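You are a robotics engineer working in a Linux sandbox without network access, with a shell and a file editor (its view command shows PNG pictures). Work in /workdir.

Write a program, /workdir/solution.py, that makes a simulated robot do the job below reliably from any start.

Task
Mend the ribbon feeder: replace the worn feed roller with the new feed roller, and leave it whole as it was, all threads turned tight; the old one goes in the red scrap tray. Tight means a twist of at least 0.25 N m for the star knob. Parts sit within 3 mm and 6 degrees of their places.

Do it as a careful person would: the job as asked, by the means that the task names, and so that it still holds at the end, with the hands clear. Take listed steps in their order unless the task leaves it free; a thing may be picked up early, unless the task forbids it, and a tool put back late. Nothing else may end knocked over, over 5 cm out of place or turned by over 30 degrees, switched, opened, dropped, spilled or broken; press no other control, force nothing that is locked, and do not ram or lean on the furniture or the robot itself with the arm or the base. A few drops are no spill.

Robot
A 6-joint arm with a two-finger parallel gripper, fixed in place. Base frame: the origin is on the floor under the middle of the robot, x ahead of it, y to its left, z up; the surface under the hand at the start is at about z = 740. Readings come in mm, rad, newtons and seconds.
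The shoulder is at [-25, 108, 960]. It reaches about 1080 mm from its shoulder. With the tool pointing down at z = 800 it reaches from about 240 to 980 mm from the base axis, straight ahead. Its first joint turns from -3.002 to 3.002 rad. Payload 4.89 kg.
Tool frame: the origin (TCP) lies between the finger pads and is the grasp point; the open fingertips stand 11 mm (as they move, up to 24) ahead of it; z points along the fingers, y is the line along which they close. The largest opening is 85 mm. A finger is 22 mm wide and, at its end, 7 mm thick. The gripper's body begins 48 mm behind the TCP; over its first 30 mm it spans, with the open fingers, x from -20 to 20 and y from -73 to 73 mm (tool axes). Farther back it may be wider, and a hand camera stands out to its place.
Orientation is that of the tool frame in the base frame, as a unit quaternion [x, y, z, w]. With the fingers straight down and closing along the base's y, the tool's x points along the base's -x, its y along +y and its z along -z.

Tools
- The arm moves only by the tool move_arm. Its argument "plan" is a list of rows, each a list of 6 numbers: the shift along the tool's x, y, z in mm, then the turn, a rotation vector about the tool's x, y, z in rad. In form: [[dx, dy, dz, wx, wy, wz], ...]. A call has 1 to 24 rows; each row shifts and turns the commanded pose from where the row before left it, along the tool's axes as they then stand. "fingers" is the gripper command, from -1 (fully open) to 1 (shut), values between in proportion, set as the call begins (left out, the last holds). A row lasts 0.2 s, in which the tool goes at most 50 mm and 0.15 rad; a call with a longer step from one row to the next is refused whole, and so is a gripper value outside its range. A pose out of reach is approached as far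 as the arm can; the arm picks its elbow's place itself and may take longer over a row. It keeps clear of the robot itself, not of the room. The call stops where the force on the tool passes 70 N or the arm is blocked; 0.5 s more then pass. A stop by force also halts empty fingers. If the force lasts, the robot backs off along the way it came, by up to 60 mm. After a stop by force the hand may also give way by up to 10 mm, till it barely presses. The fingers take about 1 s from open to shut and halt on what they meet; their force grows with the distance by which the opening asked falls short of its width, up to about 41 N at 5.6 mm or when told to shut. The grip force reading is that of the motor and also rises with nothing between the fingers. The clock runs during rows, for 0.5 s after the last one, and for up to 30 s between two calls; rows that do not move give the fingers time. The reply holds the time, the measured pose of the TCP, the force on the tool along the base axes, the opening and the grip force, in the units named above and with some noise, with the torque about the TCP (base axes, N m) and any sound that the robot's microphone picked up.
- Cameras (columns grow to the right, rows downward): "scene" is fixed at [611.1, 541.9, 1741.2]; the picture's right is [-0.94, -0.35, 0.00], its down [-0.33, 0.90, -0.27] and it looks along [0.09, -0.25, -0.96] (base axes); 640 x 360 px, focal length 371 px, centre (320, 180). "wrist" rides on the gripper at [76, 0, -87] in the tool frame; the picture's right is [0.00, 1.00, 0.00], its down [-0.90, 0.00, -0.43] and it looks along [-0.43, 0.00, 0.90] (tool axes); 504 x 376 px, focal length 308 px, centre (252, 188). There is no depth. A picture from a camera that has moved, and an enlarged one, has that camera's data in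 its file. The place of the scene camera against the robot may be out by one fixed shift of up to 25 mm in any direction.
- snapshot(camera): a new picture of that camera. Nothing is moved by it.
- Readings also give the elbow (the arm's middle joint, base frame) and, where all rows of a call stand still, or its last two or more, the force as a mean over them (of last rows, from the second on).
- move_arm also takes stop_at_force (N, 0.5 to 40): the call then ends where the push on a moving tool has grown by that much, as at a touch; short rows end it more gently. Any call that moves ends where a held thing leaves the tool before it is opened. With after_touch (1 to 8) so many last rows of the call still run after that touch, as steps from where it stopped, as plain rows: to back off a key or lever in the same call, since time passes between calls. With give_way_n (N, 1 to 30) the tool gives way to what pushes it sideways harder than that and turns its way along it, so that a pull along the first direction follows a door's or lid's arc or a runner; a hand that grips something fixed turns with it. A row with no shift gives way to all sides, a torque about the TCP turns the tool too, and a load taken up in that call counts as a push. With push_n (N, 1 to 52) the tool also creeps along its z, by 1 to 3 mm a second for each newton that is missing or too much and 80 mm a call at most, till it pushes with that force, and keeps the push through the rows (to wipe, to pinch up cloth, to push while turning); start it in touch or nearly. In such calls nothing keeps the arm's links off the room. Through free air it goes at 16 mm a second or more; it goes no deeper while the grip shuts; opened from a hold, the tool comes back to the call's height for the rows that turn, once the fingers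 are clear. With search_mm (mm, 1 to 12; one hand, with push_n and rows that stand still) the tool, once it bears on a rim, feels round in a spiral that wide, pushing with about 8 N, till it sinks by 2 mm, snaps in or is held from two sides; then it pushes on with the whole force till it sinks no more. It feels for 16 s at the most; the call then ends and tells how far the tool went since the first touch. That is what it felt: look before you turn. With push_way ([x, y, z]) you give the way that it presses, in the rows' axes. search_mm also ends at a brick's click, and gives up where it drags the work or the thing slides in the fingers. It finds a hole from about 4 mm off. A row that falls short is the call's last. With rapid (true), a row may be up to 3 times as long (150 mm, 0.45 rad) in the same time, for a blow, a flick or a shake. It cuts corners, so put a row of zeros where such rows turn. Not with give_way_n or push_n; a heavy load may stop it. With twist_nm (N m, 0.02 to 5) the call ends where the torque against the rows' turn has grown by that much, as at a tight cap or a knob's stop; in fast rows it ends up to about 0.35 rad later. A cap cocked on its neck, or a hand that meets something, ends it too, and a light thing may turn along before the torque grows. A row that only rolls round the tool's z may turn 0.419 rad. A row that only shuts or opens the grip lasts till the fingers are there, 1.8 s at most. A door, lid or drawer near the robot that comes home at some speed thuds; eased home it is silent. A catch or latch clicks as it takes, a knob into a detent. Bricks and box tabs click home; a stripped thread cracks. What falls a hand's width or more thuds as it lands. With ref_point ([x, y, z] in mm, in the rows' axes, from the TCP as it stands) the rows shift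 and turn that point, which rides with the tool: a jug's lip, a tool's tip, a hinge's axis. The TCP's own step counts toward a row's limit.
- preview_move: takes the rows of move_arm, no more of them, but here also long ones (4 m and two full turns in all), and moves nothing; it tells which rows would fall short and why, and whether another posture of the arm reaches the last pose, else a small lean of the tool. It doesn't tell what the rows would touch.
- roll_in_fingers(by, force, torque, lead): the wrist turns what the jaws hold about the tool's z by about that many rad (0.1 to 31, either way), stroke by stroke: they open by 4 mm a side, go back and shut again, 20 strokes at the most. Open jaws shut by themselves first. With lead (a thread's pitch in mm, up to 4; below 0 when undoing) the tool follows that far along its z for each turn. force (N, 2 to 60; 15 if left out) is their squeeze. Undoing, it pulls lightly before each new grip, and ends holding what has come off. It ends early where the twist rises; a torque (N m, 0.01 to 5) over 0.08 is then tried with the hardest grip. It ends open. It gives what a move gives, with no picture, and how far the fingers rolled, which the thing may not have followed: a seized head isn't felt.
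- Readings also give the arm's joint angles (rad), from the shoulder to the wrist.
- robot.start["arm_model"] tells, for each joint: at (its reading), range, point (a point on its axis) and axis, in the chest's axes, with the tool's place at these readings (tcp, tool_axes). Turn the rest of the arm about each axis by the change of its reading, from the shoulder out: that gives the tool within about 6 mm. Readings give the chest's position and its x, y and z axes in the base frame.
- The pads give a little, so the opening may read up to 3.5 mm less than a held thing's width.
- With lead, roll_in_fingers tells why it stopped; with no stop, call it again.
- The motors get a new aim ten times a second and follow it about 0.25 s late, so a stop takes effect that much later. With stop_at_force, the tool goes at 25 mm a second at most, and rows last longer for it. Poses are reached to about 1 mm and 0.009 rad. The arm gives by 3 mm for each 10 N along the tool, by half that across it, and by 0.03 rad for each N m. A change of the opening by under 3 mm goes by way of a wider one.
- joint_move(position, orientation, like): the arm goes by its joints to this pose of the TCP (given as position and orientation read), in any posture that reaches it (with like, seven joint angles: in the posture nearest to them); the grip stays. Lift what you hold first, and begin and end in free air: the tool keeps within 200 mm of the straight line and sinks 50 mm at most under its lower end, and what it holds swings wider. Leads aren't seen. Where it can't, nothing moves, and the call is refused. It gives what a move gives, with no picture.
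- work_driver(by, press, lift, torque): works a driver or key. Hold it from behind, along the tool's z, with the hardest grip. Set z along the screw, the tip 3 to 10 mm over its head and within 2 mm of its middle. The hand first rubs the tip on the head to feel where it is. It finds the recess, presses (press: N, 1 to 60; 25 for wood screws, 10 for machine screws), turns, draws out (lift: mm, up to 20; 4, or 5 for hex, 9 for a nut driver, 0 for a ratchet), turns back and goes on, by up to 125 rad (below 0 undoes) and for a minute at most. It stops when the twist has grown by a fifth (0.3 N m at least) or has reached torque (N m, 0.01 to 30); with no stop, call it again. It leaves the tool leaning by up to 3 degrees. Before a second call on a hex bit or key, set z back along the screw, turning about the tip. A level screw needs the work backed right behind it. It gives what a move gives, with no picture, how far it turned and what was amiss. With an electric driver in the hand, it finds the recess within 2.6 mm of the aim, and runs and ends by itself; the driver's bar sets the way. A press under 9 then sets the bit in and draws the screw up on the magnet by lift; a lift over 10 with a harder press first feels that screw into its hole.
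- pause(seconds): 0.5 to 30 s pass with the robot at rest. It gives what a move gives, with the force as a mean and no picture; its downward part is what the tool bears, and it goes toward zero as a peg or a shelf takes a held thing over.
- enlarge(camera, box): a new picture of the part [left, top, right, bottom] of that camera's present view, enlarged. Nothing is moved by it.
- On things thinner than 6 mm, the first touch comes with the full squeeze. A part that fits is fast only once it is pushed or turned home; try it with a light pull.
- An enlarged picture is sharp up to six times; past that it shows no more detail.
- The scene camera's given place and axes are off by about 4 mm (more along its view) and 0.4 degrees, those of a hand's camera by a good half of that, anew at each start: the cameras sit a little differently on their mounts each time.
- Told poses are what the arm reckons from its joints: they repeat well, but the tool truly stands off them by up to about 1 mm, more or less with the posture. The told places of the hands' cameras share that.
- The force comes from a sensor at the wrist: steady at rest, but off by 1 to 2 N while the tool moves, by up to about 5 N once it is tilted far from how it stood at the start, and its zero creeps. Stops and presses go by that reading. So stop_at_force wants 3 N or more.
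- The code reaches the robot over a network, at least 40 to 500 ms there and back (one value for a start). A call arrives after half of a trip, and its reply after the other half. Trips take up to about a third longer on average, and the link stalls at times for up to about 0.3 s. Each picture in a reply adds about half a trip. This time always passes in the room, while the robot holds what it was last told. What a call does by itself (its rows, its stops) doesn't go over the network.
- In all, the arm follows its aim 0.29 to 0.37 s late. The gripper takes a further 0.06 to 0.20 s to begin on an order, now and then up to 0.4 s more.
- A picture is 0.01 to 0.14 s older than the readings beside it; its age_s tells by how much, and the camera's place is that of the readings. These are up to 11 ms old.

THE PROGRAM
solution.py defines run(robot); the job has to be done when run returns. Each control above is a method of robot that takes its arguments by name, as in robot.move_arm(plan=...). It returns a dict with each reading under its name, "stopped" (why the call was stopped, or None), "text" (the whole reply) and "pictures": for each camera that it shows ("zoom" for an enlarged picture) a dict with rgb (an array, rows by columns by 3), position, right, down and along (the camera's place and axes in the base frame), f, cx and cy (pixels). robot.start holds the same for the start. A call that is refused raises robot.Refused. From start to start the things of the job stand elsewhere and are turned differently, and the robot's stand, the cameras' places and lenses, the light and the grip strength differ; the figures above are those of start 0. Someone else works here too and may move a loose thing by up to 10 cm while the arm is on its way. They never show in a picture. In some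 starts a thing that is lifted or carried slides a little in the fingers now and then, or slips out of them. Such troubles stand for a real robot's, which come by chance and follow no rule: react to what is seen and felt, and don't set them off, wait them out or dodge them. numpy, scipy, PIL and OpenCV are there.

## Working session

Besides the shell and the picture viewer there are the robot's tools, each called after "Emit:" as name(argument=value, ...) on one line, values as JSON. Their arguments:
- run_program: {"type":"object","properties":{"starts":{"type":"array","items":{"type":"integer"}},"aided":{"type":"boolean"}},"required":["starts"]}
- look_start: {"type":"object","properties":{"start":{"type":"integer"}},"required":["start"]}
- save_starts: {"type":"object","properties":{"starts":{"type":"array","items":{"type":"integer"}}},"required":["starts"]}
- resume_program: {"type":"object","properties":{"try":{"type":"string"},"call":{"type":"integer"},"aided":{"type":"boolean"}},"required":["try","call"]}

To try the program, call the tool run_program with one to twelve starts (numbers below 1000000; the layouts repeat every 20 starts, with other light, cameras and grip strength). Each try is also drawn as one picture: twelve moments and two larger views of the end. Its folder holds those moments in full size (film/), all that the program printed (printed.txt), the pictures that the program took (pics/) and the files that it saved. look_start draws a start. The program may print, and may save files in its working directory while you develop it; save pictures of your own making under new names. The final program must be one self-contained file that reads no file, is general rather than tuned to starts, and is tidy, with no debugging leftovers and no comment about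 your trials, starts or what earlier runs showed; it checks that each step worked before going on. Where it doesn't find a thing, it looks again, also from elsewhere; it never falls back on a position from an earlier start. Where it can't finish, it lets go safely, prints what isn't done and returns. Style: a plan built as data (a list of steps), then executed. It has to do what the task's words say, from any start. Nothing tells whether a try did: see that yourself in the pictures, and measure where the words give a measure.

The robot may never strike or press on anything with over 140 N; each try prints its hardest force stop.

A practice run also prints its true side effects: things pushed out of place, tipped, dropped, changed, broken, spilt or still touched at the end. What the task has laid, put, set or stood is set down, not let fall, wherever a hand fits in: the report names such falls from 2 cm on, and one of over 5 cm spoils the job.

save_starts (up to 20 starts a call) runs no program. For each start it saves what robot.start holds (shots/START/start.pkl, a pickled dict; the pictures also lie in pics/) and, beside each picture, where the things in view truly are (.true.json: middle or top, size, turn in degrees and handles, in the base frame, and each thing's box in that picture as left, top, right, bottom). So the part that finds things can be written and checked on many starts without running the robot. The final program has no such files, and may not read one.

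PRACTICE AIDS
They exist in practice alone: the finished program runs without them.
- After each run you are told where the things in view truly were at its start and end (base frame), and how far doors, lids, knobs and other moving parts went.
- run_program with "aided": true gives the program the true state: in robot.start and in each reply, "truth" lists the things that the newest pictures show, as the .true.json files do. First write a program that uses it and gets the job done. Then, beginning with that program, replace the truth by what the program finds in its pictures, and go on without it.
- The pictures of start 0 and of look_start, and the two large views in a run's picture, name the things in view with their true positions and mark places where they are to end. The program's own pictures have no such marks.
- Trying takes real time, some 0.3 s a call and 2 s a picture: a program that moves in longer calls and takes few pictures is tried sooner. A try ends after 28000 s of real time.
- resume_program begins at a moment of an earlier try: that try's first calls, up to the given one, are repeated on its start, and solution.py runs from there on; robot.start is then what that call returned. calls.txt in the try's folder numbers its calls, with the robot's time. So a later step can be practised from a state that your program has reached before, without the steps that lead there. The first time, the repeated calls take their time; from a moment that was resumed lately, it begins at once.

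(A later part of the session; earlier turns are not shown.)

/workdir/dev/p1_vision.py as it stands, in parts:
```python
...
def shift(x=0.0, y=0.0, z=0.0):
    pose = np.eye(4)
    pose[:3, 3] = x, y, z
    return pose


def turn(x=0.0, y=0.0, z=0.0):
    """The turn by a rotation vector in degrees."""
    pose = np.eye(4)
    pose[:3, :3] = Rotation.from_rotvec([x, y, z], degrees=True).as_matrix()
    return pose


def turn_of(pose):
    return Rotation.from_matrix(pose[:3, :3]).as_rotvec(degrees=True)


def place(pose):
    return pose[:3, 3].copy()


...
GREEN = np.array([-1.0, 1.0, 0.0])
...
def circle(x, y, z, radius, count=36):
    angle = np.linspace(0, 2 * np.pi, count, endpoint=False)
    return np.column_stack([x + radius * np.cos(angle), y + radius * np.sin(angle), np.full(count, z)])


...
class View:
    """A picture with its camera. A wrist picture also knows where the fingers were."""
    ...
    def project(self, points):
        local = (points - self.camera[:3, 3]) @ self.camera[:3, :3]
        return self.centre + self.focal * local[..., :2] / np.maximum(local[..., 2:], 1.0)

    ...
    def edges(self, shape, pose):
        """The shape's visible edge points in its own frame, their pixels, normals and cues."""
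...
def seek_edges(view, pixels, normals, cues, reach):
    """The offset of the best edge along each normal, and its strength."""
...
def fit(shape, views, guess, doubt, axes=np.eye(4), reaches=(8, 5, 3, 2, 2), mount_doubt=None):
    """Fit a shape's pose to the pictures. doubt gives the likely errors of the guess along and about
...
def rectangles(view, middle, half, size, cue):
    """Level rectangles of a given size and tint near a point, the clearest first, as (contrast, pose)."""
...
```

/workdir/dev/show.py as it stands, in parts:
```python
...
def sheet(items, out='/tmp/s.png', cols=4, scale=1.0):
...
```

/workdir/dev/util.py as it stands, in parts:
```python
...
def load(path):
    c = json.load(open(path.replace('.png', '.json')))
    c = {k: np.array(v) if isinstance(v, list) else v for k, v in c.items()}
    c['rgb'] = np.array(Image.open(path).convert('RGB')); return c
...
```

```bash
cd /workdir && cat dev/head2.py && cat dev/t1.py && cat dev/show.py && cat dev/util.py && cat solution.py | head -250
```

```text
import numpy as np, pickle
from scipy.spatial.transform import Rotation as Rot
np.set_printoptions(precision=2, suppress=True, linewidth=200)
DOWN = np.diag([-1.0, 1.0, -1.0])
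def Rz(a): return Rot.from_euler('z', a, degrees=True).as_matrix()
def Ry(a): return Rot.from_euler('y', a, degrees=True).as_matrix()
def proj(c, P):
    d = np.array(P) - c['position']; z = d @ c['along']
    return np.array([c['cx'] + c['f'] * (d @ c['right']) / z, c['cy'] + c['f'] * (d @ c['down']) / z])
def grip(w): return float(np.clip(1 - 2 * w / 85, -1, 1))
def tr(r, *names):
    for t in r['truth']:
        if t['name'] in names: print('   ', t['name'], t.get('centre'), t['yaw'], t.get('tilt'))
class Arm:
    def __init__(s, robot):
        s.r = robot; s.last = robot.start
        if 'position' not in s.last: s.last = robot.pause(seconds=0.5)
        s.p, s.R = s.pose(); s.var = 1.0
    def pose(s):
        return np.array(s.last['position'], float), Rot.from_quat(s.last['orientation']).as_matrix()
    def show(s, tag):
        r = s.last; p, R = s.pose()
        e = Rot.from_matrix(R @ DOWN).as_euler('xyz', degrees=True)
        print(tag, 't', r['t'], 'p', r['position'], 'e', e, 'F', r.get('mean force', r['ft_force']), 'T', r['ft_torque'], 'w', r['grip_width'], r['finger_force'], str(r['stopped'])[:60] if r['stopped'] else '', [(k, r[k]) for k in r if k not in ('mean force', 'stopped', 'text', 't', 'position', 'orientation', 'ft_force', 'ft_torque', 'grip_width', 'finger_force', 'joint angles', 'elbow', "joints allow a turn about the tool's z of", 'chest position', 'chest axes', 'truth', 'pictures') and not k.startswith('stopped')] or '')
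    def call(s, name, **kw):
        s.last = getattr(s.r, name)(**kw); s.show(name); return s.last
    def sync(s):
        s.p, s.R = s.pose(); s.var = 1.0
    def goto(s, p, R=None, step=45, turn=0.14, free=True, quiet=False, **kw):
        R = s.R if R is None else R
        p0, R0 = s.p, s.R
        d = np.array(p, float) - p0
        w = Rot.from_matrix(R0.T @ R).as_rotvec()
        n = int(max(1, np.ceil(np.linalg.norm(d) / step), np.ceil(np.linalg.norm(w) / turn)))
        rows = []; Rc = R0
        for i in range(n):
            rows.append(list(Rc.T @ d / n) + list(w / n)); Rc = Rc @ Rot.from_rotvec(w / n).as_matrix()
        if not kw.get('stop_at_force') and not kw.get('twist_nm'): rows += [[0]*6]
        for i in range(0, len(rows), 24):
            s.last = s.r.move_arm(plan=[[float(v) for v in r] for r in rows[i:i+24]], **kw)
            if s.last['stopped']: break
        mp, mR = s.pose()
        if s.last['stopped']:
            if np.linalg.norm(d) > 2:
                t = (mp - p0) @ d / (d @ d)
            else:
                t = Rot.from_matrix(R0.T @ mR).as_rotvec() @ w / (w @ w)
            s.p = p0 + t * d; s.R = R0 @ Rot.from_rotvec(w * t).as_matrix()
        else:
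            s.p, s.R = np.array(p, float), R
            if free:
                g = s.var / (s.var + 1); s.var = s.var * (1 - g) + 0.01
                s.p = s.p + g * (mp - s.p); s.R = s.R @ Rot.from_rotvec(g * Rot.from_matrix(s.R.T @ mR).as_rotvec()).as_matrix()
        if not quiet: s.show('goto %s' % np.round(p,1))
        return s.last
    def fingers(s, w):
        return s.call('move_arm', plan=[[0]*6], fingers=grip(w))
    def zoom(s, P, half):
        r = s.r.snapshot(camera='wrist'); c = r['pictures']['wrist']
        u, v = proj(c, P); u = np.clip(u, half, 504-half); v = np.clip(v, half*.746, 376-half*.746)
        return s.r.enlarge(camera='wrist', box=[int(u-half), int(v-half*.746), int(u+half), int(v+half*.746)])
import sys,pickle,json,time; sys.path.insert(0,'dev')
from p1_vision import *
np.set_printoptions(precision=2,suppress=True,linewidth=200)
for i in range(20):
    s=pickle.load(open(f'shots/{i}/start.pkl','rb'))
    t={x['name']:x for x in json.load(open(f'shots/{i}/pics/000_scene.true.json'))['things']}
    v=View(s['pictures']['scene']); t0=time.time()
    r=rectangles(v,np.array([500,0,752.]),950,(310,130),GREEN)
    q=rectangles(v,np.array([500,0,765.]),950,(130,130),RED)
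    print(i,[(round(a,3),(place(p)-t['roller bridge']['centre']-[0,30,0])[:2].round(),round(bearing(p[:3,0]))) for a,p in r[:3]],[(round(a,3),(place(p)-t['red scrap tray']['top'])[:2].round(),round(bearing(p[:3,0]))) for a,p in q[:3]],round(time.time()-t0,1))
import sys, pickle
from PIL import Image, ImageDraw
def sheet(items, out='/tmp/s.png', cols=4, scale=1.0):
    ims=[(t, Image.fromarray(a)) for t,a in items]
    ims=[(t, i.resize((int(i.width*scale), int(i.height*scale)), Image.LANCZOS) if scale!=1 else i) for t,i in ims]
    w=max(i.width for _,i in ims); h=max(i.height for _,i in ims)
    W=Image.new('RGB',(w*cols,h*((len(ims)+cols-1)//cols)))
    for k,(t,i) in enumerate(ims):
        W.paste(i,((k%cols)*w,(k//cols)*h)); ImageDraw.Draw(W).text(((k%cols)*w+3,(k//cols)*h+3),t,fill=(255,255,0))
    W.save(out)
import json, pickle, numpy as np, cv2
from PIL import Image
def load(path):
    c = json.load(open(path.replace('.png', '.json')))
    c = {k: np.array(v) if isinstance(v, list) else v for k, v in c.items()}
    c['rgb'] = np.array(Image.open(path).convert('RGB')); return c
def proj(c, P):
    d = np.asarray(P, float) - c['position']; z = d @ c['along']
    return np.stack([c['cx'] + c['f'] * (d @ c['right']) / z, c['cy'] + c['f'] * (d @ c['down']) / z], -1)
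def ray(c, u, v, z):
    d = c['along'] + (u - c['cx']) / c['f'] * c['right'] + (v - c['cy']) / c['f'] * c['down']
    return c['position'] + d * (z - c['position'][2]) / d[2]
def rect(c, o, z, us, vs, res=4):
    U, V = np.meshgrid(np.arange(us[0], us[1], 1 / res), np.arange(vs[0], vs[1], 1 / res))
    P = np.stack([o[0] + V, o[1] + U, U * 0 + z], -1)
    q = proj(c, P).astype(np.float32) - .5
    im = cv2.remap(c['rgb'], q[..., 0], q[..., 1], cv2.INTER_CUBIC)
    for u in range(int(np.ceil(us[0] / 10) * 10), us[1], 10):
        for v in range(int(np.ceil(vs[0] / 10) * 10), vs[1], 10):
            cv2.circle(im, (int((u - us[0]) * res), int((v - vs[0]) * res)), 2 if u % 50 == 0 and v % 50 == 0 else 1, (255, 0, 0) if u or v else (0,0,255), -1)
    return im
import numpy as np, pickle
from scipy.spatial.transform import Rotation as Rot
np.set_printoptions(precision=2, suppress=True, linewidth=200)
DOWN = np.diag([-1.0, 1.0, -1.0])
def Rz(a): return Rot.from_euler('z', a, degrees=True).as_matrix()
def Ry(a): return Rot.from_euler('y', a, degrees=True).as_matrix()
def proj(c, P):
    d = np.array(P) - c['position']; z = d @ c['along']
    return np.array([c['cx'] + c['f'] * (d @ c['right']) / z, c['cy'] + c['f'] * (d @ c['down']) / z])
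def grip(w): return float(np.clip(1 - 2 * w / 85, -1, 1))
def tr(r, *names):
    for t in r['truth']:
        if t['name'] in names: print('   ', t['name'], t.get('centre'), t['yaw'], t.get('tilt'))
class Arm:
    def __init__(s, robot):
        s.r = robot; s.last = robot.start
        if 'position' not in s.last: s.last = robot.pause(seconds=0.5)
        s.p, s.R = s.pose(); s.var = 1.0
    def pose(s):
        return np.array(s.last['position'], float), Rot.from_quat(s.last['orientation']).as_matrix()
    def show(s, tag):
        r = s.last; p, R = s.pose()
        e = Rot.from_matrix(R @ DOWN).as_euler('xyz', degrees=True)
        print(tag, 't', r['t'], 'p', r['position'], 'e', e, 'F', r.get('mean force', r['ft_force']), 'T', r['ft_torque'], 'w', r['grip_width'], r['finger_force'], str(r['stopped'])[:60] if r['stopped'] else '', [(k, r[k]) for k in r if k not in ('mean force', 'stopped', 'text', 't', 'position', 'orientation', 'ft_force', 'ft_torque', 'grip_width', 'finger_force', 'joint angles', 'elbow', "joints allow a turn about the tool's z of", 'chest position', 'chest axes', 'truth', 'pictures') and not k.startswith('stopped')] or '')
    def call(s, name, **kw):
        s.last = getattr(s.r, name)(**kw); s.show(name); return s.last
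    def sync(s):
        s.p, s.R = s.pose(); s.var = 1.0
    def goto(s, p, R=None, step=45, turn=0.14, free=True, quiet=False, **kw):
        R = s.R if R is None else R
        p0, R0 = s.p, s.R
        d = np.array(p, float) - p0
        w = Rot.from_matrix(R0.T @ R).as_rotvec()
        n = int(max(1, np.ceil(np.linalg.norm(d) / step), np.ceil(np.linalg.norm(w) / turn)))
        rows = []; Rc = R0
        for i in range(n):
            rows.append(list(Rc.T @ d / n) + list(w / n)); Rc = Rc @ Rot.from_rotvec(w / n).as_matrix()
        if not kw.get('stop_at_force') and not kw.get('twist_nm'): rows += [[0]*6]
        for i in range(0, len(rows), 24):
            s.last = s.r.move_arm(plan=[[float(v) for v in r] for r in rows[i:i+24]], **kw)
            if s.last['stopped']: break
        mp, mR = s.pose()
        if s.last['stopped']:
            if np.linalg.norm(d) > 2:
                t = (mp - p0) @ d / (d @ d)
            else:
                t = Rot.from_matrix(R0.T @ mR).as_rotvec() @ w / (w @ w)
            s.p = p0 + t * d; s.R = R0 @ Rot.from_rotvec(w * t).as_matrix()
        else:
            s.p, s.R = np.array(p, float), R
            if free:
                g = s.var / (s.var + 1); s.var = s.var * (1 - g) + 0.01
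                s.p = s.p + g * (mp - s.p); s.R = s.R @ Rot.from_rotvec(g * Rot.from_matrix(s.R.T @ mR).as_rotvec()).as_matrix()
        if not quiet: s.show('goto %s' % np.round(p,1))
        return s.last
    def fingers(s, w):
        return s.call('move_arm', plan=[[0]*6], fingers=grip(w))
    def zoom(s, P, half):
        r = s.r.snapshot(camera='wrist'); c = r['pictures']['wrist']
        u, v = proj(c, P); u = np.clip(u, half, 504-half); v = np.clip(v, half*.746, 376-half*.746)
        return s.r.enlarge(camera='wrist', box=[int(u-half), int(v-half*.746), int(u+half), int(v+half*.746)])
def run(robot):
    print(robot.start['text'])
    r = robot.pause(seconds=0.5); print(r['position'], r['ft_force'])
    r = robot.move_arm(plan=[[0,0,-20,0,0,0],[0]*6]); print(r['position'], r['ft_force'])
    for n in (1, 2, 4):
        r = robot.move_arm(plan=[[0,0,32/n,0,0,0]]*n, stop_at_force=4); print(r['position'], r['ft_force'], r['stopped'])
        r = robot.move_arm(plan=[[0,0,-20,0,0,0],[0]*6]); print(r['position'], r['ft_force'])
```

```bash
cd /workdir && ls start0/pics runs/011_start0 | head -30 && python3 -c "
import pickle
L=pickle.load(open('runs/011_start0/log.pkl','rb'))
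for i,e in enumerate(L): print(i,e['tag'],e['pic']['rgb'].shape,round(e['pic']['f']),e['state']['position'],e['state']['grip_width'])
print(L[0]['truth'])
print(L[0]['state'].keys())
"
```

```text
runs/011_start0:
calls.txt
film
film.png
log.pkl
pics
printed.txt
solution.py

start0/pics:
000_scene.json
000_scene.png
000_wrist.json
000_wrist.png
0 high (376, 504, 3) 308 [780.2, 290.1, 1039.5] 85.2
1 high2 (376, 504, 3) 308 [629.7, 270.3, 1040.3] 85.2
2 survey (376, 504, 3) 308 [790.2, 290.4, 919.7] 85.2
3 survey (376, 504, 3) 308 [818.3, 290.7, 911.1] 85.2
4 survey (376, 504, 3) 308 [728.7, 290.6, 899.4] 85.2
5 survey (376, 504, 3) 308 [778.6, 260.4, 930.3] 85.2
6 survey (376, 504, 3) 308 [778.6, 320.1, 930.4] 85.2
7 knob on (376, 504, 3) 461 [779.6, 210.0, 879.9] 85.2
8 knob between (376, 504, 3) 461 [779.2, 212.3, 838.3] 55.2
9 knob gripped (376, 504, 3) 461 [779.3, 210.1, 839.2] 38.8
10 knob lifted (376, 504, 3) 461 [780.5, 212.0, 861.3] 33.6
11 knob carried (376, 504, 3) 461 [650.7, 203.9, 861.3] 33.6
12 knob low (376, 504, 3) 461 [650.9, 203.8, 781.3] 33.6
13 knob set (376, 504, 3) 461 [651.0, 204.9, 769.5] 60.0
14 bridge1 above (376, 504, 3) 308 [777.5, 271.6, 879.6] 60.0
15 bridge1 near (376, 504, 3) 308 [777.8, 271.6, 859.3] 55.2
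16 bridge1 between (376, 504, 3) 308 [777.8, 271.1, 819.3] 55.2
17 bridge1 gripped (376, 504, 3) 308 [780.0, 270.6, 819.7] 30.4
18 bridge1 lifted (376, 504, 3) 308 [778.7, 271.1, 849.4] 30.0
19 bridge1 carried (376, 504, 3) 308 [646.2, 336.5, 849.8] 30.0
20 bridge1 low (376, 504, 3) 308 [646.8, 337.1, 774.7] 30.0
21 bridge1 set (376, 504, 3) 308 [647.2, 337.6, 766.1] 55.2
22 worn above (376, 504, 3) 308 [778.2, 287.2, 880.1] 55.2
23 worn near (376, 504, 3) 308 [778.9, 287.5, 823.3] 66.4
24 worn between (376, 504, 3) 461 [779.4, 287.6, 783.2] 66.4
25 worn gripped (376, 504, 3) 461 [779.6, 287.6, 783.4] 48.8
26 worn lifted (376, 504, 3) 461 [779.5, 287.7, 850.2] 48.8
27 worn carried (376, 504, 3) 308 [745.2, 554.8, 849.4] 48.8
28 worn low (376, 504, 3) 308 [745.3, 554.9, 810.0] 48.8
29 worn low (376, 504, 3) 461 [745.3, 554.9, 810.0] 48.8
30 tray after (376, 504, 3) 308 [745.6, 555.2, 900.0] 66.0
31 new above (376, 504, 3) 308 [701.9, 84.7, 879.4] 66.0
32 new near (376, 504, 3) 308 [701.9, 84.9, 808.2] 68.4
33 new between (376, 504, 3) 461 [702.0, 85.1, 768.9] 68.4
34 new gripped (376, 504, 3) 461 [701.9, 85.1, 769.1] 49.6
35 new lifted (376, 504, 3) 461 [701.7, 85.0, 849.5] 49.6
36 new carried (376, 504, 3) 461 [779.6, 288.1, 844.8] 49.6
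37 new carried (376, 504, 3) 461 [779.6, 287.8, 844.9] 49.6
38 new seated (376, 504, 3) 461 [780.0, 287.1, 833.9] 49.6
39 new after (376, 504, 3) 308 [779.9, 287.8, 882.0] 66.0
40 bridge2 above (376, 504, 3) 308 [646.3, 336.9, 881.5] 66.0
41 bridge2 near (376, 504, 3) 308 [646.8, 336.8, 806.3] 54.8
42 bridge2 between (376, 504, 3) 308 [646.3, 336.6, 766.2] 54.8
43 bridge2 gripped (376, 504, 3) 308 [646.2, 336.6, 766.5] 30.0
44 bridge2 lifted (376, 504, 3) 308 [646.8, 337.0, 851.3] 30.0
45 bridge2 carried (376, 504, 3) 308 [780.0, 270.4, 848.6] 30.0
46 bridge2 carried (376, 504, 3) 308 [780.0, 270.4, 848.7] 30.0
47 bridge2 seated (376, 504, 3) 308 [780.0, 270.4, 820.6] 30.0
48 bridge2 after (376, 504, 3) 308 [780.3, 270.3, 899.8] 55.2
49 knob2 above (376, 504, 3) 308 [651.2, 207.1, 879.6] 55.2
50 knob2 near (376, 504, 3) 308 [651.3, 207.0, 807.0] 55.2
51 knob2 between (376, 504, 3) 461 [651.0, 207.0, 767.1] 55.2
52 knob2 gripped (376, 504, 3) 461 [651.0, 207.0, 767.2] 33.6
53 knob2 lifted (376, 504, 3) 461 [651.2, 207.1, 852.0] 33.6
54 knob2 carried (376, 504, 3) 461 [779.8, 210.7, 851.6] 33.6
55 knob2 carried (376, 504, 3) 461 [780.1, 210.2, 851.5] 33.6
56 knob2 seated (376, 504, 3) 461 [779.8, 209.9, 840.6] 33.6
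[{'name': 'new feed roller', 'centre': [700.0, 85.0, 757.0], 'size': [50.0, 49.0, 34.0], 'yaw': 159.0, 'tilt': 0, 'foot_top_z': [740.0, 774.0]}, {'name': 'roller bridge', 'centre': [780.0, 270.0, 800.0], 'size': [152.0, 30.0, 12.0], 'yaw': -90.0, 'tilt': 0, 'foot_top_z': [794.0, 806.0]}, {'name': 'star knob', 'centre': [780.0, 210.0, 819.0], 'size': [39.0, 34.0, 26.0], 'yaw': -90.0, 'tilt': 0, 'foot_top_z': [806.0, 832.0]}, {'name': 'worn feed roller', 'centre': [780.0, 287.0, 773.0], 'size': [50.0, 49.0, 34.0], 'yaw': -90.0, 'tilt': 0, 'foot_top_z': [756.0, 790.0]}, {'name': 'red scrap tray', 'top': [750.0, 555.0, 744.0], 'size': [116.0, 116.0], 'yaw': -90.0}, {'name': 'scrap tray', 'centre': [750.0, 555.0, 755.0], 'size': [130.0, 130.0, 30.0], 'yaw': -90.0, 'tilt': 0, 'foot_top_z': [740.0, 770.0]}, {'name': 'leaflet', 'centre': [1109.0, 186.0, 873.0], 'size': [420.0, 193.0, 265.0], 'yaw': -98.0, 'tilt': 0, 'foot_top_z': [740.0, 1005.0]}]
dict_keys(['stopped', 'text', 't', 'position', 'orientation', 'ft_force', 'ft_torque', 'grip_width', 'finger_force', 'joint angles', 'elbow', "joints allow a turn about the tool's z of", 'chest position', 'chest axes'])
```

View /workdir/start0/pics/000_scene.png

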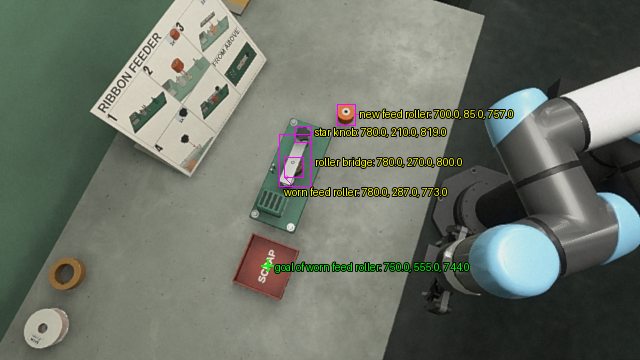

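```bash
cd /workdir && python3 -c "
import pickle,sys; sys.path.insert(0,'dev')
from show import sheet
L=pickle.load(open('runs/011_start0/log.pkl','rb'))
sheet([(str(i)+' '+L[i]['tag'],L[i]['pic']['rgb']) for i in (0,2,3,4,7,8,10,13,14,16,18,22,24,26,28,31)],'/tmp/s.png',4,0.8)
sheet([(str(i)+' '+L[i]['tag'],L[i]['pic']['rgb']) for i in (30,32,33,35,36,38,39,40,42,45,47,48,49,51,54,56)],'/tmp/s2.png',4,0.8)
"
```

```text
(no output)
```

View /tmp/s.png

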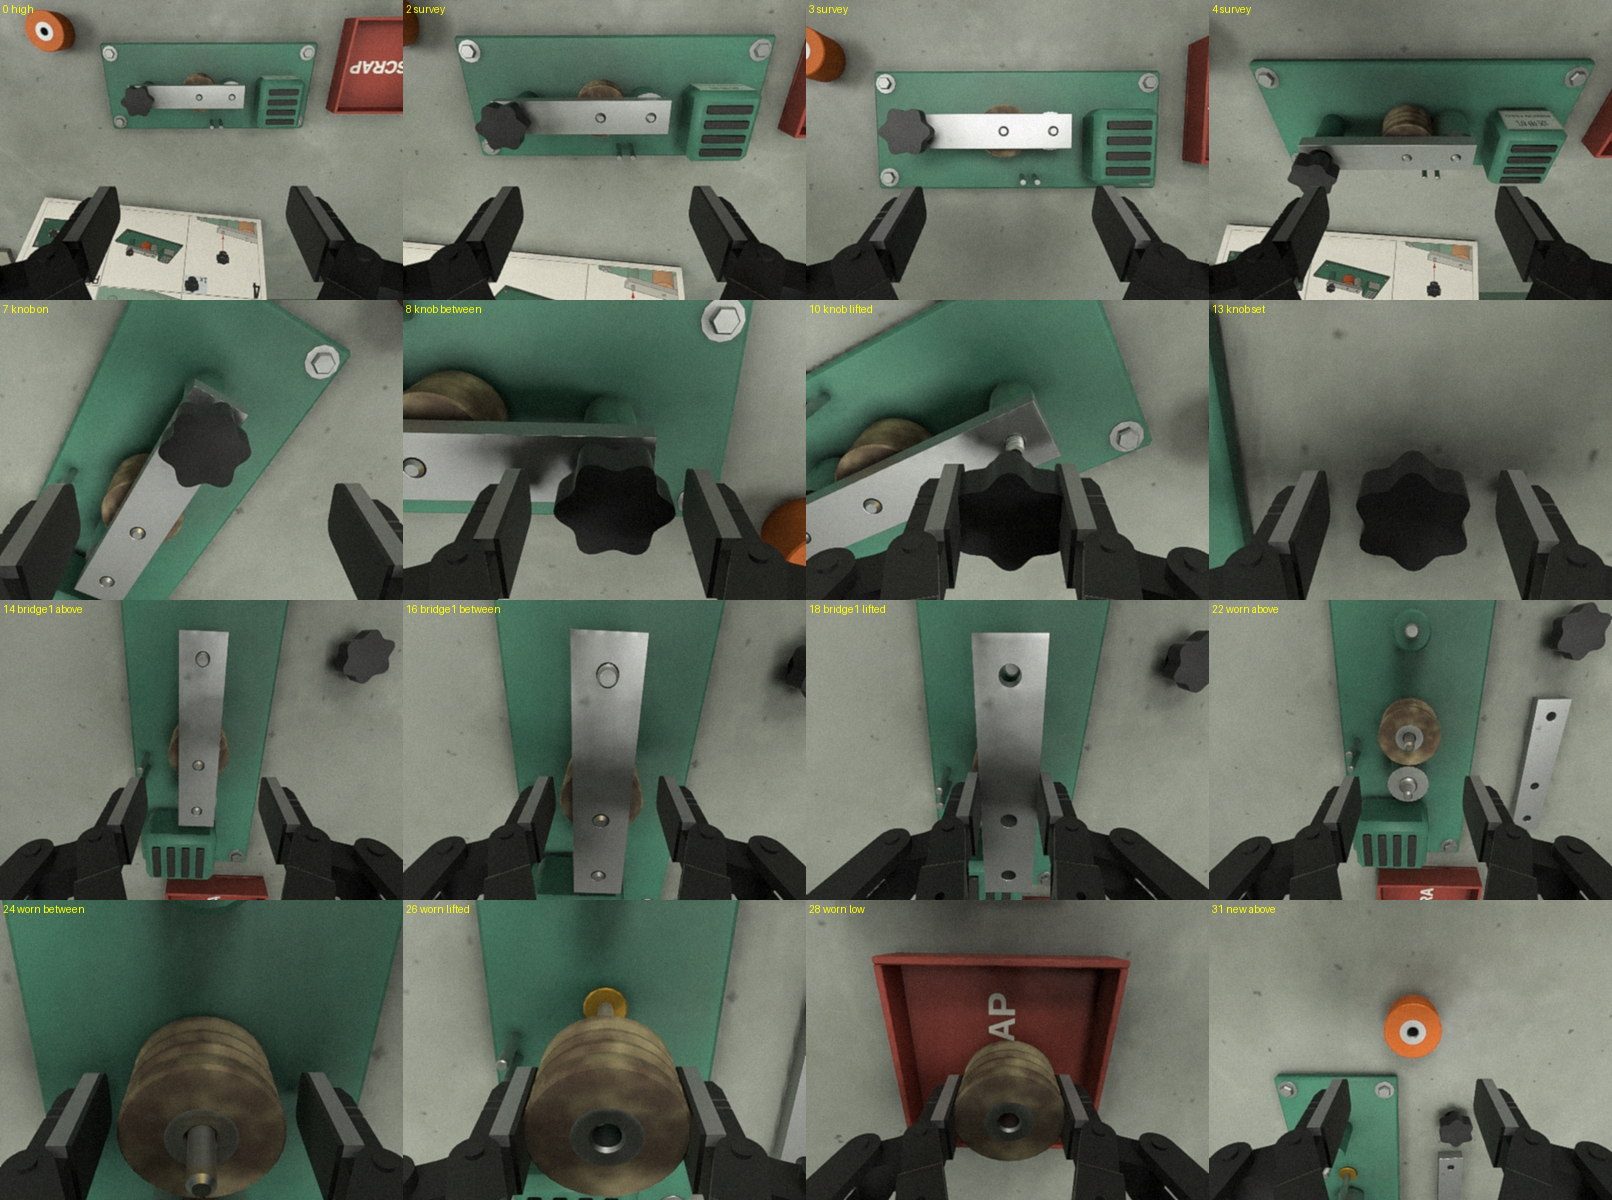

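View /tmp/s2.png

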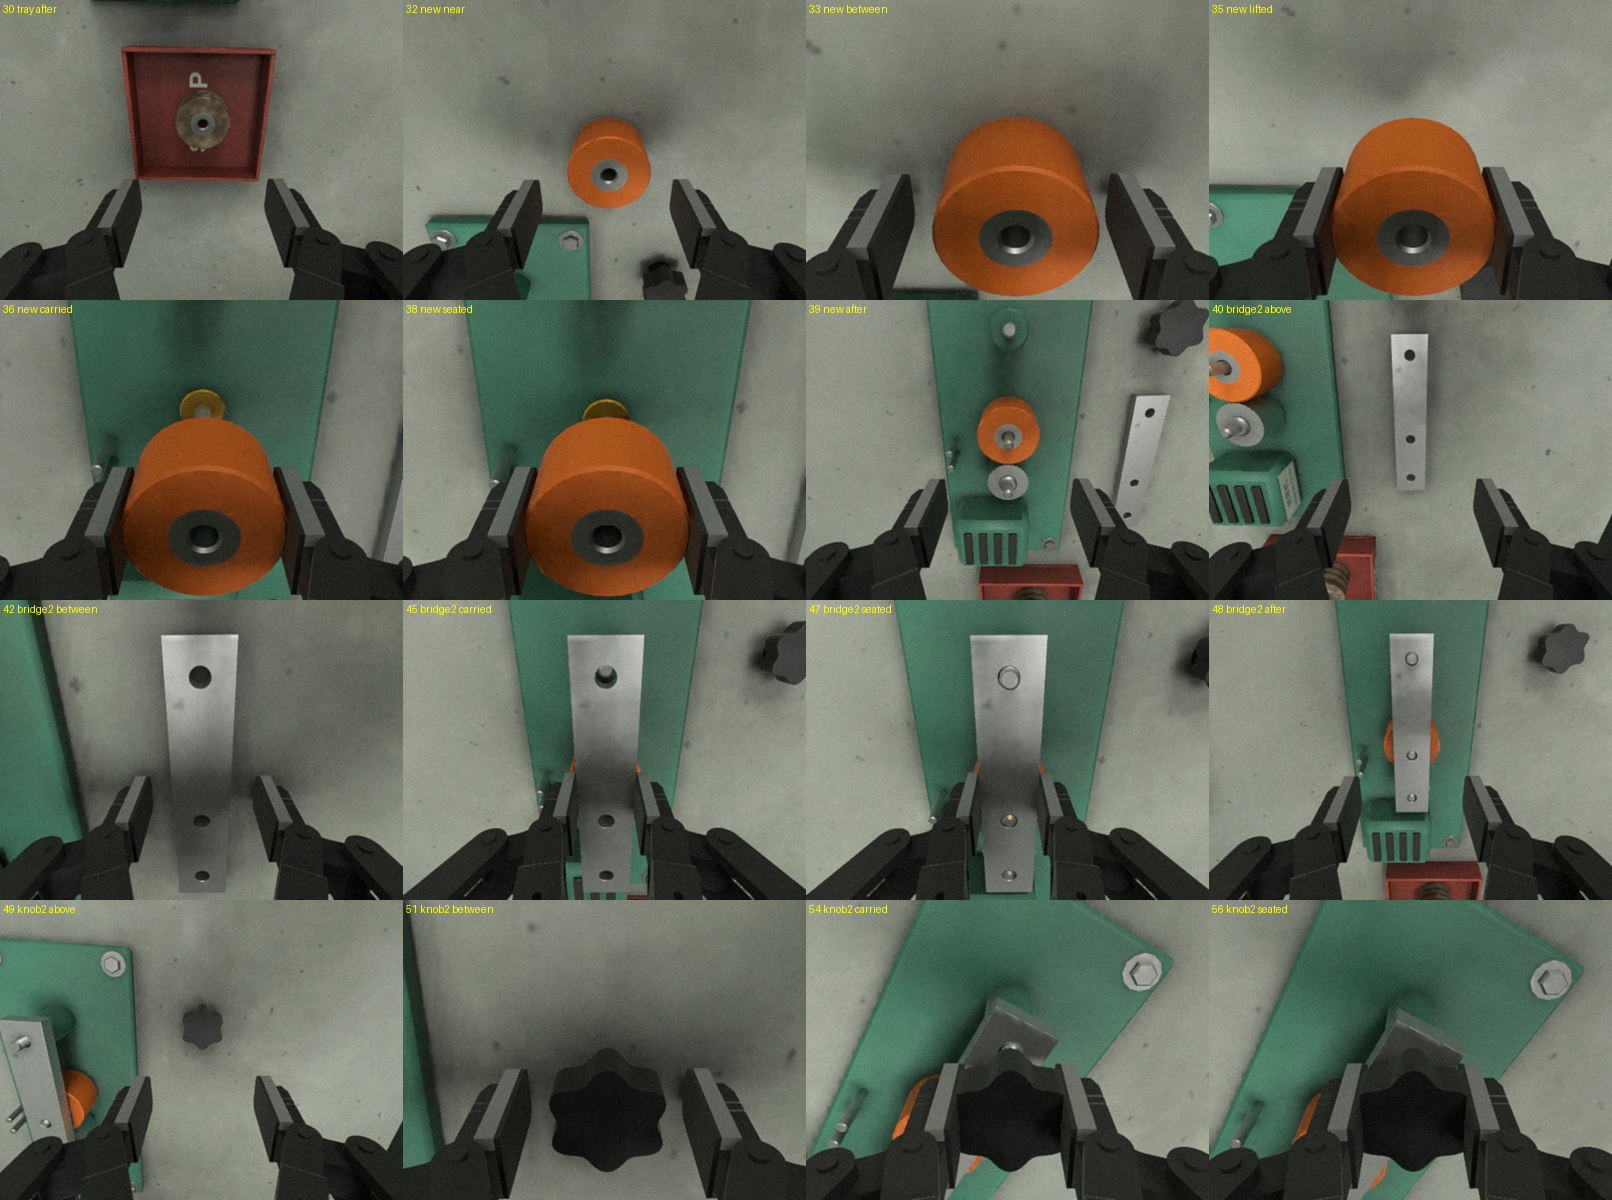

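```bash
cd /workdir && cat > dev/lib.py <<'EOF'
import sys,pickle,json,time; sys.path.insert(0,'/workdir/dev')
import numpy as np, cv2
from show import sheet
np.set_printoptions(precision=2,suppress=True,linewidth=200)
from p1_vision import *
import p1_vision as V
MOUNTS={0:[-.06,.82,-3.61,.1,-.2,.17],1:[-2.49,1.57,-.05,.37,.06,-.03],3:[.82,.18,-.83,-.12,.21,.04],9:[2.08,.73,-.75,-.02,.01,.06],13:[-1.61,1.48,-.23,-.03,0,.11],19:[.36,-.79,-2.76,-.22,-.13,-.12]}
def log(s): return pickle.load(open(f'/workdir/runs/011_start{s}/log.pkl','rb'))
def tool_of(st):
    T=shift(*st['position']); T[:3,:3]=Rotation.from_quat(st['orientation']).as_matrix(); return T
def view_of(e,mount=np.zeros(6)): return View(e['pic'],np.array(mount,float),tool_of(e['state']),e['state']['grip_width'])
def true_pose(e,name):
    for t in e['truth']:
        if t['name']==name: return shift(*t['centre'])@turn(z=t['yaw'])
def draw(view,shape,pose,scale=2,reach=2,rgb=None):
    im=cv2.resize(np.uint8(np.clip(view.colours*1.0,0,255)) if rgb is None else rgb,None,fx=scale,fy=scale,interpolation=cv2.INTER_CUBIC)
    pts,pix,nrm,cues=view.edges(shape,pose)
    if len(pts):
        off,st=seek_edges(view,pix,nrm,cues,reach)
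        for p,o,s in zip(pix,off,st):
            good=abs(o)<1 and s>3.7
            cv2.circle(im,(int(p[0]*scale*16-8),int(p[1]*scale*16-8)),12,(0,255,0) if good else (255,0,0),-1,cv2.LINE_AA,4)
    return im
def err(a,b):
    return np.r_[place(a)-place(b), turn_of(a@inv(b))]
EOF
cat > dev/t2.py <<'EOF'
from lib import *
rng=np.random.default_rng(0)
for s in MOUNTS:
    L=log(s); T=true_pose(L[0],'roller bridge')@shift(z=-60)
    v=view_of(L[0]); t0=time.time()
    r=rectangles(v,place(T)+[20,-20,12],300,(310,130),GREEN)
    res=[]
    for sc,p in r[:2]:
        for flip in (0,180):
            g=p@turn(z=flip)@shift(-30,0,-12)
            f=fit(feeder_edges,[v],g,[8,8,4,.3,.3,3],reaches=(10,6,4,3,2))
            res.append(f); print(s,round(sc,3),err(g,T),err(f.pose,T),round(f.score,2))
    best=max(res,key=lambda f:f.score)
    views=[view_of(e) for e in L[:7]]
    f=fit(feeder_edges,views,best.pose,[5,5,5,.15,.15,2],mount_doubt=[2.5]*3+[.3]*3)
    print('  ',err(f.pose,T),f.score,f.mount,MOUNTS[s],round(time.time()-t0,1))
EOF
python3 dev/t2.py
```

```text
0 0.076 [ -0.25   1.72   0.     0.     0.   178.  ] [   2.34    2.09   -4.22   -0.03   -0.14 -179.86] 0.97
0 0.076 [ 1.84 61.68  0.    0.    0.   -2.  ] [ 2.25 61.98 -4.23  0.03  0.03  0.12] 0.67
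0 0.036 [ 354.91   47.42    0.     -0.     -0.   -138.  ] [ 341.17   61.35   -4.78    0.02    0.06 -140.29] 0.09
0 0.036 [314.77  92.01   0.     0.     0.    42.  ] [312.56  89.87  -0.5    0.    -0.    41.41] 0.02
   [   0.68    1.03    0.4    -0.09   -0.12 -179.92] 0.9110132158590308 [-0.23  0.69 -4.11  0.07 -0.13  0.07] [-0.06, 0.82, -3.61, 0.1, -0.2, 0.17] 0.3
1 0.077 [ -3.36  -1.17   0.     0.     0.   178.  ] [  1.81   0.73  -0.54  -0.14   0.18 179.93] 0.98
1 0.077 [-1.26 58.79  0.    0.    0.   -2.  ] [ 1.96 60.55 -0.62  0.02  0.02 -0.08] 0.7
1 0.028 [ 132.76 -163.16    0.     -0.     -0.   -162.  ] [ 135.81 -161.84    0.17   -0.      0.   -163.4 ] 0.03
1 0.028 [ 114.22 -106.1     0.      0.      0.     18.  ] [ 118.13 -101.96    0.19    0.      0.     16.9 ] 0.04
   [  0.29  -1.04   0.7    0.17   0.04 179.85] 0.9204892966360856 [-2.92  1.6  -0.72  0.37  0.11  0.09] [-2.49, 1.57, -0.05, 0.37, 0.06, -0.03] 0.3
3 0.079 [ -3.46  -4.17   0.     0.     0.   178.  ] [ -1.22  -3.13  -1.46   0.13   0.1  179.88] 0.99
3 0.079 [-1.37 55.79  0.    0.    0.   -2.  ] [-1.04 56.68 -1.76  0.02  0.04 -0.12] 0.7
3 0.032 [ 335.12  133.31    0.     -0.     -0.   -122.  ] [ 322.25  133.58   -3.78    0.01    0.05 -124.78] 0.08
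3 0.032 [284.24 165.1    0.     0.     0.    58.  ] [273.24 167.63  -3.25   0.05   0.01  54.88] 0.05
   [ -0.63  -0.62  -0.25   0.2    0.12 179.96] 0.9422492401215805 [ 0.73  0.2  -1.2  -0.13  0.23  0.02] [0.82, 0.18, -0.83, -0.12, 0.21, 0.04] 0.2
9 0.075 [ -3.46  -4.17   0.     0.     0.   178.  ] [  -0.22   -2.64   -2.34    0.02   -0.17 -179.84] 0.99
9 0.075 [-1.37 55.79  0.    0.    0.   -2.  ] [-0.33 57.14 -2.59  0.01  0.02  0.16] 0.69
9 0.032 [ 288.69  -42.3     0.     -0.     -0.   -142.  ] [ 287.19  -49.42   -0.47    0.      0.02 -141.72] 0.08
9 0.032 [251.75   4.98   0.     0.     0.    38.  ] [248.74  -3.99  -0.52   0.02  -0.01  37.33] 0.08
   [  -0.1    -0.21   -0.54    0.07   -0.14 -179.87] 0.9586000853606488 [ 1.99  0.67 -1.5  -0.04  0.03  0.07] [2.08, 0.73, -0.75, -0.02, 0.01, 0.06] 0.3
13 0.076 [ -3.36  -1.17   0.     0.     0.   178.  ] [  -0.97    0.85   -1.92   -0.09    0.02 -179.98] 0.99
13 0.076 [-1.26 58.79  0.    0.    0.   -2.  ] [-0.93 60.69 -2.15  0.09  0.05  0.  ] 0.69
13 0.038 [ 302.75  -15.7     0.     -0.     -0.   -138.  ] [ 304.19  -19.24   -0.06    0.      0.   -136.83] 0.07
13 0.038 [262.6   28.89   0.     0.     0.    42.  ] [257.72  27.86  -1.6   -0.03   0.    45.81] 0.04
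   [   0.37   -0.44   -0.57   -0.12   -0.05 -179.94] 0.9218282785134558 [-1.33  1.35 -0.45 -0.05 -0.01 -0.04] [-1.61, 1.48, -0.23, -0.03, 0, 0.11] 0.3
19 0.082 [ -3.25   1.82   0.     0.     0.   178.  ] [  0.52   0.69  -3.52   0.2   -0.05 179.95] 0.99
19 0.082 [-1.16 61.79  0.    0.    0.   -2.  ] [ 0.6  60.6  -3.65  0.11  0.06 -0.04] 0.69
19 0.031 [  41.46 -192.83    0.     -0.     -0.   -162.  ] [  37.79 -187.02   -1.55   -0.02   -0.04 -162.41] 0.03
19 0.031 [  22.92 -135.76    0.      0.      0.     18.  ] [   1.84 -132.62   -4.19    0.      0.02    1.08] 0.2
   [ -0.09   0.02  -0.17   0.19   0.03 179.97] 0.9318181818181818 [-0.01 -0.67 -3.44 -0.21 -0.09 -0.02] [0.36, -0.79, -2.76, -0.22, -0.13, -0.12] 0.3
```

```bash
cd /workdir && cat > dev/t3.py <<'EOF'
from lib import *
from functools import partial
items=[]
for s in (0,1,3):
    L=log(s); T=true_pose(L[0],'roller bridge')@shift(z=-60)@turn(z=180)
    views=[view_of(e) for e in L[:7]]
    F=fit(feeder_edges,views,T,[5,5,5,.15,.15,2],mount_doubt=[2.5]*3+[.3]*3)
    for i,e in enumerate(L):
        if 'knob' not in e['tag'] and 'survey' not in e['tag']: continue
        v=view_of(e,F.mount); P=true_pose(e,'star knob')
        if P is None: continue
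        f=fit(knob_edges,[v],P,[3,3,1,.5,.5,10])
        print(s,i,e['tag'],err(f.pose,P),round(f.score,2), 'in tool', place(inv(v.tool)@f.pose))
        if s==0 and i>=6:
            c=v.project(place(f.pose)); im=draw(v,knob_edges,f.pose,3,rgb=np.uint8(255*(e['pic']['rgb']/255)**0.55))
            x,y=np.clip((c*3).astype(int),300,[504*3-300,376*3-300]); items.append((f"{i} {e['tag']}",im[y-300:y+300,x-300:x+300]))
sheet(items,'/tmp/s.png',5,0.6)
EOF
python3 dev/t3.py
```

```text
0 2 survey [ 0.61  0.64  0.18 -0.05 -0.03  0.17] 0.93 in tool [  9.59 -79.76 100.52]
0 3 survey [ 0.69  0.66  0.19 -0.01 -0.01 -0.02] 0.88 in tool [  2.84 -80.04  99.27]
0 4 survey [ 0.68  0.63  0.15 -0.03  0.06 -0.11] 0.74 in tool [-27.89 -80.05  91.38]
0 5 survey [ 0.64  1.08  0.14 -0.06  0.    0.05] 0.86 in tool [-49.32   0.01 111.17]
0 6 survey [0. 0. 0. 0. 0. 0.] 0.0 in tool [110.1   -0.14 111.41]
0 7 knob on [ 0.33  0.38  0.66  0.02  0.02 -0.06] 0.73 in tool [-0.61 -0.03 60.25]
0 8 knob between [ 0.7   0.68  0.27 -0.03 -0.17  0.36] 0.72 in tool [ 1.15  1.51 19.07]
0 9 knob gripped [ 0.51  0.59  0.15 -0.03 -0.05  0.39] 0.65 in tool [ 0.91 -0.67 20.07]
0 10 knob lifted [ 0.63  0.4   0.47 -0.08 -0.15 -0.  ] 0.66 in tool [-1.4  -0.9  15.83]
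0 11 knob carried [ 0.5   0.45  0.63 -0.17  0.   -0.23] 0.71 in tool [-2.58  0.06 15.67]
0 12 knob low [ 0.04  0.6   0.78 -0.14  0.03 -0.12] 0.69 in tool [-2.79 -0.27 15.53]
0 13 knob set [-0.11  0.23  0.96 -0.05  0.   -0.15] 0.76 in tool [-2.33  0.01 15.54]
0 49 knob2 above [ 0.16  0.96  0.16 -0.01 -0.01 -0.13] 0.97 in tool [ -1.39  -0.22 126.43]
0 50 knob2 near [ 0.24  0.71  0.53  0.01 -0.01  0.03] 0.95 in tool [-0.79  0.09 53.47]
0 51 knob2 between [ 0.07  0.41  0.92 -0.05  0.01 -0.21] 0.76 in tool [-0.44 -0.1  13.17]
0 52 knob2 gripped [ 0.12  0.57  0.79 -0.12 -0.03  0.02] 0.69 in tool [-0.6  -0.16 13.41]
0 53 knob2 lifted [ 0.28  0.54  0.52 -0.23 -0.02  0.11] 0.75 in tool [-0.47 -0.11 13.47]
0 54 knob2 carried [ 0.64 -0.19  0.41 -0.14 -0.07  0.02] 0.72 in tool [ 0.37 -0.75 13.19]
0 55 knob2 carried [ 0.78  0.23  0.39 -0.18 -0.11 -0.11] 0.77 in tool [ 0.36 -0.57 13.11]
0 56 knob2 seated [ 0.05  0.99  0.6   0.09  0.03 -0.08] 0.63 in tool [-0.79 -0.77 14.  ]
1 2 survey [ 0.14 -1.38  0.38  0.02  0.    0.04] 0.96 in tool [ 10.16 -81.48 100.32]
1 3 survey [ 0.29 -1.27  0.45  0.03  0.01 -0.15] 0.93 in tool [  2.98 -82.01  99.36]
1 4 survey [ 0.32 -1.58  0.26  0.01  0.06  0.1 ] 0.74 in tool [-27.85 -81.43  91.43]
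1 5 survey [-0.11 -1.01  0.46 -0.03  0.01 -0.33] 0.84 in tool [-50.66   0.25 110.61]
1 6 survey [0. 0. 0. 0. 0. 0.] 0.0 in tool [110.08   0.31 111.61]
1 7 knob on [ 0.7  -1.06  0.85  0.03  0.03 -0.23] 0.86 in tool [ 1.63 -0.38 60.45]
1 8 knob between [ 0.22  0.05  0.74 -0.05 -0.1  -0.2 ] 0.68 in tool [ 0.43  1.07 18.06]
1 9 knob gripped [-0.29 -0.4   0.39 -0.04  0.04 -0.04] 0.61 in tool [-0.31  0.4  18.61]
1 10 knob lifted [ 0.3   0.19  1.14 -0.05 -0.09 -0.69] 0.61 in tool [-2.46  0.1  15.65]
1 11 knob carried [ 0.99 -1.17  0.78 -0.16 -0.01 -0.28] 0.66 in tool [-1.95 -0.53 15.41]
1 12 knob low [ 0.78 -0.77  1.22 -0.06  0.   -0.31] 0.6 in tool [-2.13 -0.73 15.48]
1 13 knob set [ 1.18 -1.57  1.4  -0.12  0.02  0.02] 0.75 in tool [-1.27 -1.57 15.  ]
1 49 knob2 above [ 1.01 -1.5   0.34 -0.01  0.01  0.11] 1.0 in tool [  1.26  -0.98 125.96]
1 50 knob2 near [ 1.17 -1.23  0.63 -0.07  0.    0.07] 1.0 in tool [ 1.06 -0.44 52.47]
1 51 knob2 between [ 1.23 -1.46  1.22 -0.1   0.02 -0.01] 0.76 in tool [ 1.73 -0.85 12.98]
1 52 knob2 gripped [ 1.14 -1.35  1.08 -0.09  0.02 -0.05] 0.68 in tool [ 1.51 -0.77 13.32]
1 53 knob2 lifted [ 0.6  -1.43  0.78 -0.16 -0.01 -0.03] 0.69 in tool [ 1.6  -0.93 12.91]
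1 54 knob2 carried [ 0.97  0.14  1.21 -0.01 -0.07 -0.1 ] 0.6 in tool [ 0.87 -0.2  13.5 ]
1 55 knob2 carried [ 0.83 -0.75  1.14  0.03 -0.04 -0.18] 0.62 in tool [ 0.9  -0.25 13.56]
1 56 knob2 seated [ 0.56 -0.44  1.02  0.07  0.06 -0.13] 0.66 in tool [ 0.9  -0.08 13.78]
3 2 survey [-0.87 -0.49  0.27  0.02  0.01 -0.04] 0.97 in tool [ 11.07 -80.29 100.43]
3 3 survey [-0.62 -0.42  0.13  0.05  0.   -0.06] 0.88 in tool [  4.29 -80.13 100.15]
3 4 survey [-0.93 -0.6   0.    0.    0.06 -0.04] 0.76 in tool [-26.38 -81.52  90.64]
3 5 survey [-0.71 -0.4   0.28  0.03 -0.    0.02] 0.92 in tool [-50.08  -0.51 111.16]
3 6 survey [0. 0. 0. 0. 0. 0.] 0.0 in tool [110.31  -0.14 110.59]
3 7 knob on [-0.46 -0.98  0.34  0.04  0.01 -0.11] 0.8 in tool [ 1.13  0.67 60.65]
3 8 knob between [-0.47 -0.37  0.16  0.03 -0.16 -0.13] 0.69 in tool [ 0.07  1.66 18.36]
3 9 knob gripped [-0.79 -0.3  -0.19 -0.02 -0.03  0.11] 0.63 in tool [ 0.06  0.22 19.29]
3 10 knob lifted [ 0.41 -0.9   0.19 -0.1  -0.26 -0.1 ] 0.64 in tool [-2.45  0.22 16.11]
3 11 knob carried [-0.61 -1.09  0.18 -0.27 -0.04 -0.47] 0.66 in tool [-1.1   0.42 15.83]
3 12 knob low [-0.77 -1.88  0.68 -0.18 -0.04 -0.46] 0.67 in tool [-1.61  0.45 16.03]
3 13 knob set [-0.09 -1.04  0.78 -0.15 -0.02 -0.62] 0.79 in tool [-1.26  0.49 15.62]
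3 49 knob2 above [-0.37 -0.5   0.26 -0.01  0.01 -0.32] 0.96 in tool [ -0.31   0.73 126.35]
3 50 knob2 near [-0.07 -0.58  0.47 -0.01  0.01 -0.43] 0.99 in tool [-0.05 -0.29 52.73]
3 51 knob2 between [-0.15 -1.08  0.57 -0.16 -0.01 -0.48] 0.75 in tool [ 0.54  0.86 12.93]
3 52 knob2 gripped [-0.85 -1.76  0.42 -0.16 -0.04  0.07] 0.68 in tool [ 0.25  0.53 13.38]
3 53 knob2 lifted [-0.17 -0.76  0.31 -0.25 -0.04  0.09] 0.7 in tool [ 0.07  0.16 13.29]
3 54 knob2 carried [ 0.09 -1.43 -0.04 -0.25 -0.18  0.48] 0.66 in tool [-0.27  0.51 13.44]
3 55 knob2 carried [ 0.32 -1.35  0.08 -0.2  -0.14  0.57] 0.61 in tool [-0.25  0.71 13.61]
3 56 knob2 seated [-0.54 -0.31  0.15 -0.05  0.01  0.36] 0.63 in tool [-0.65  0.87 13.95]
```

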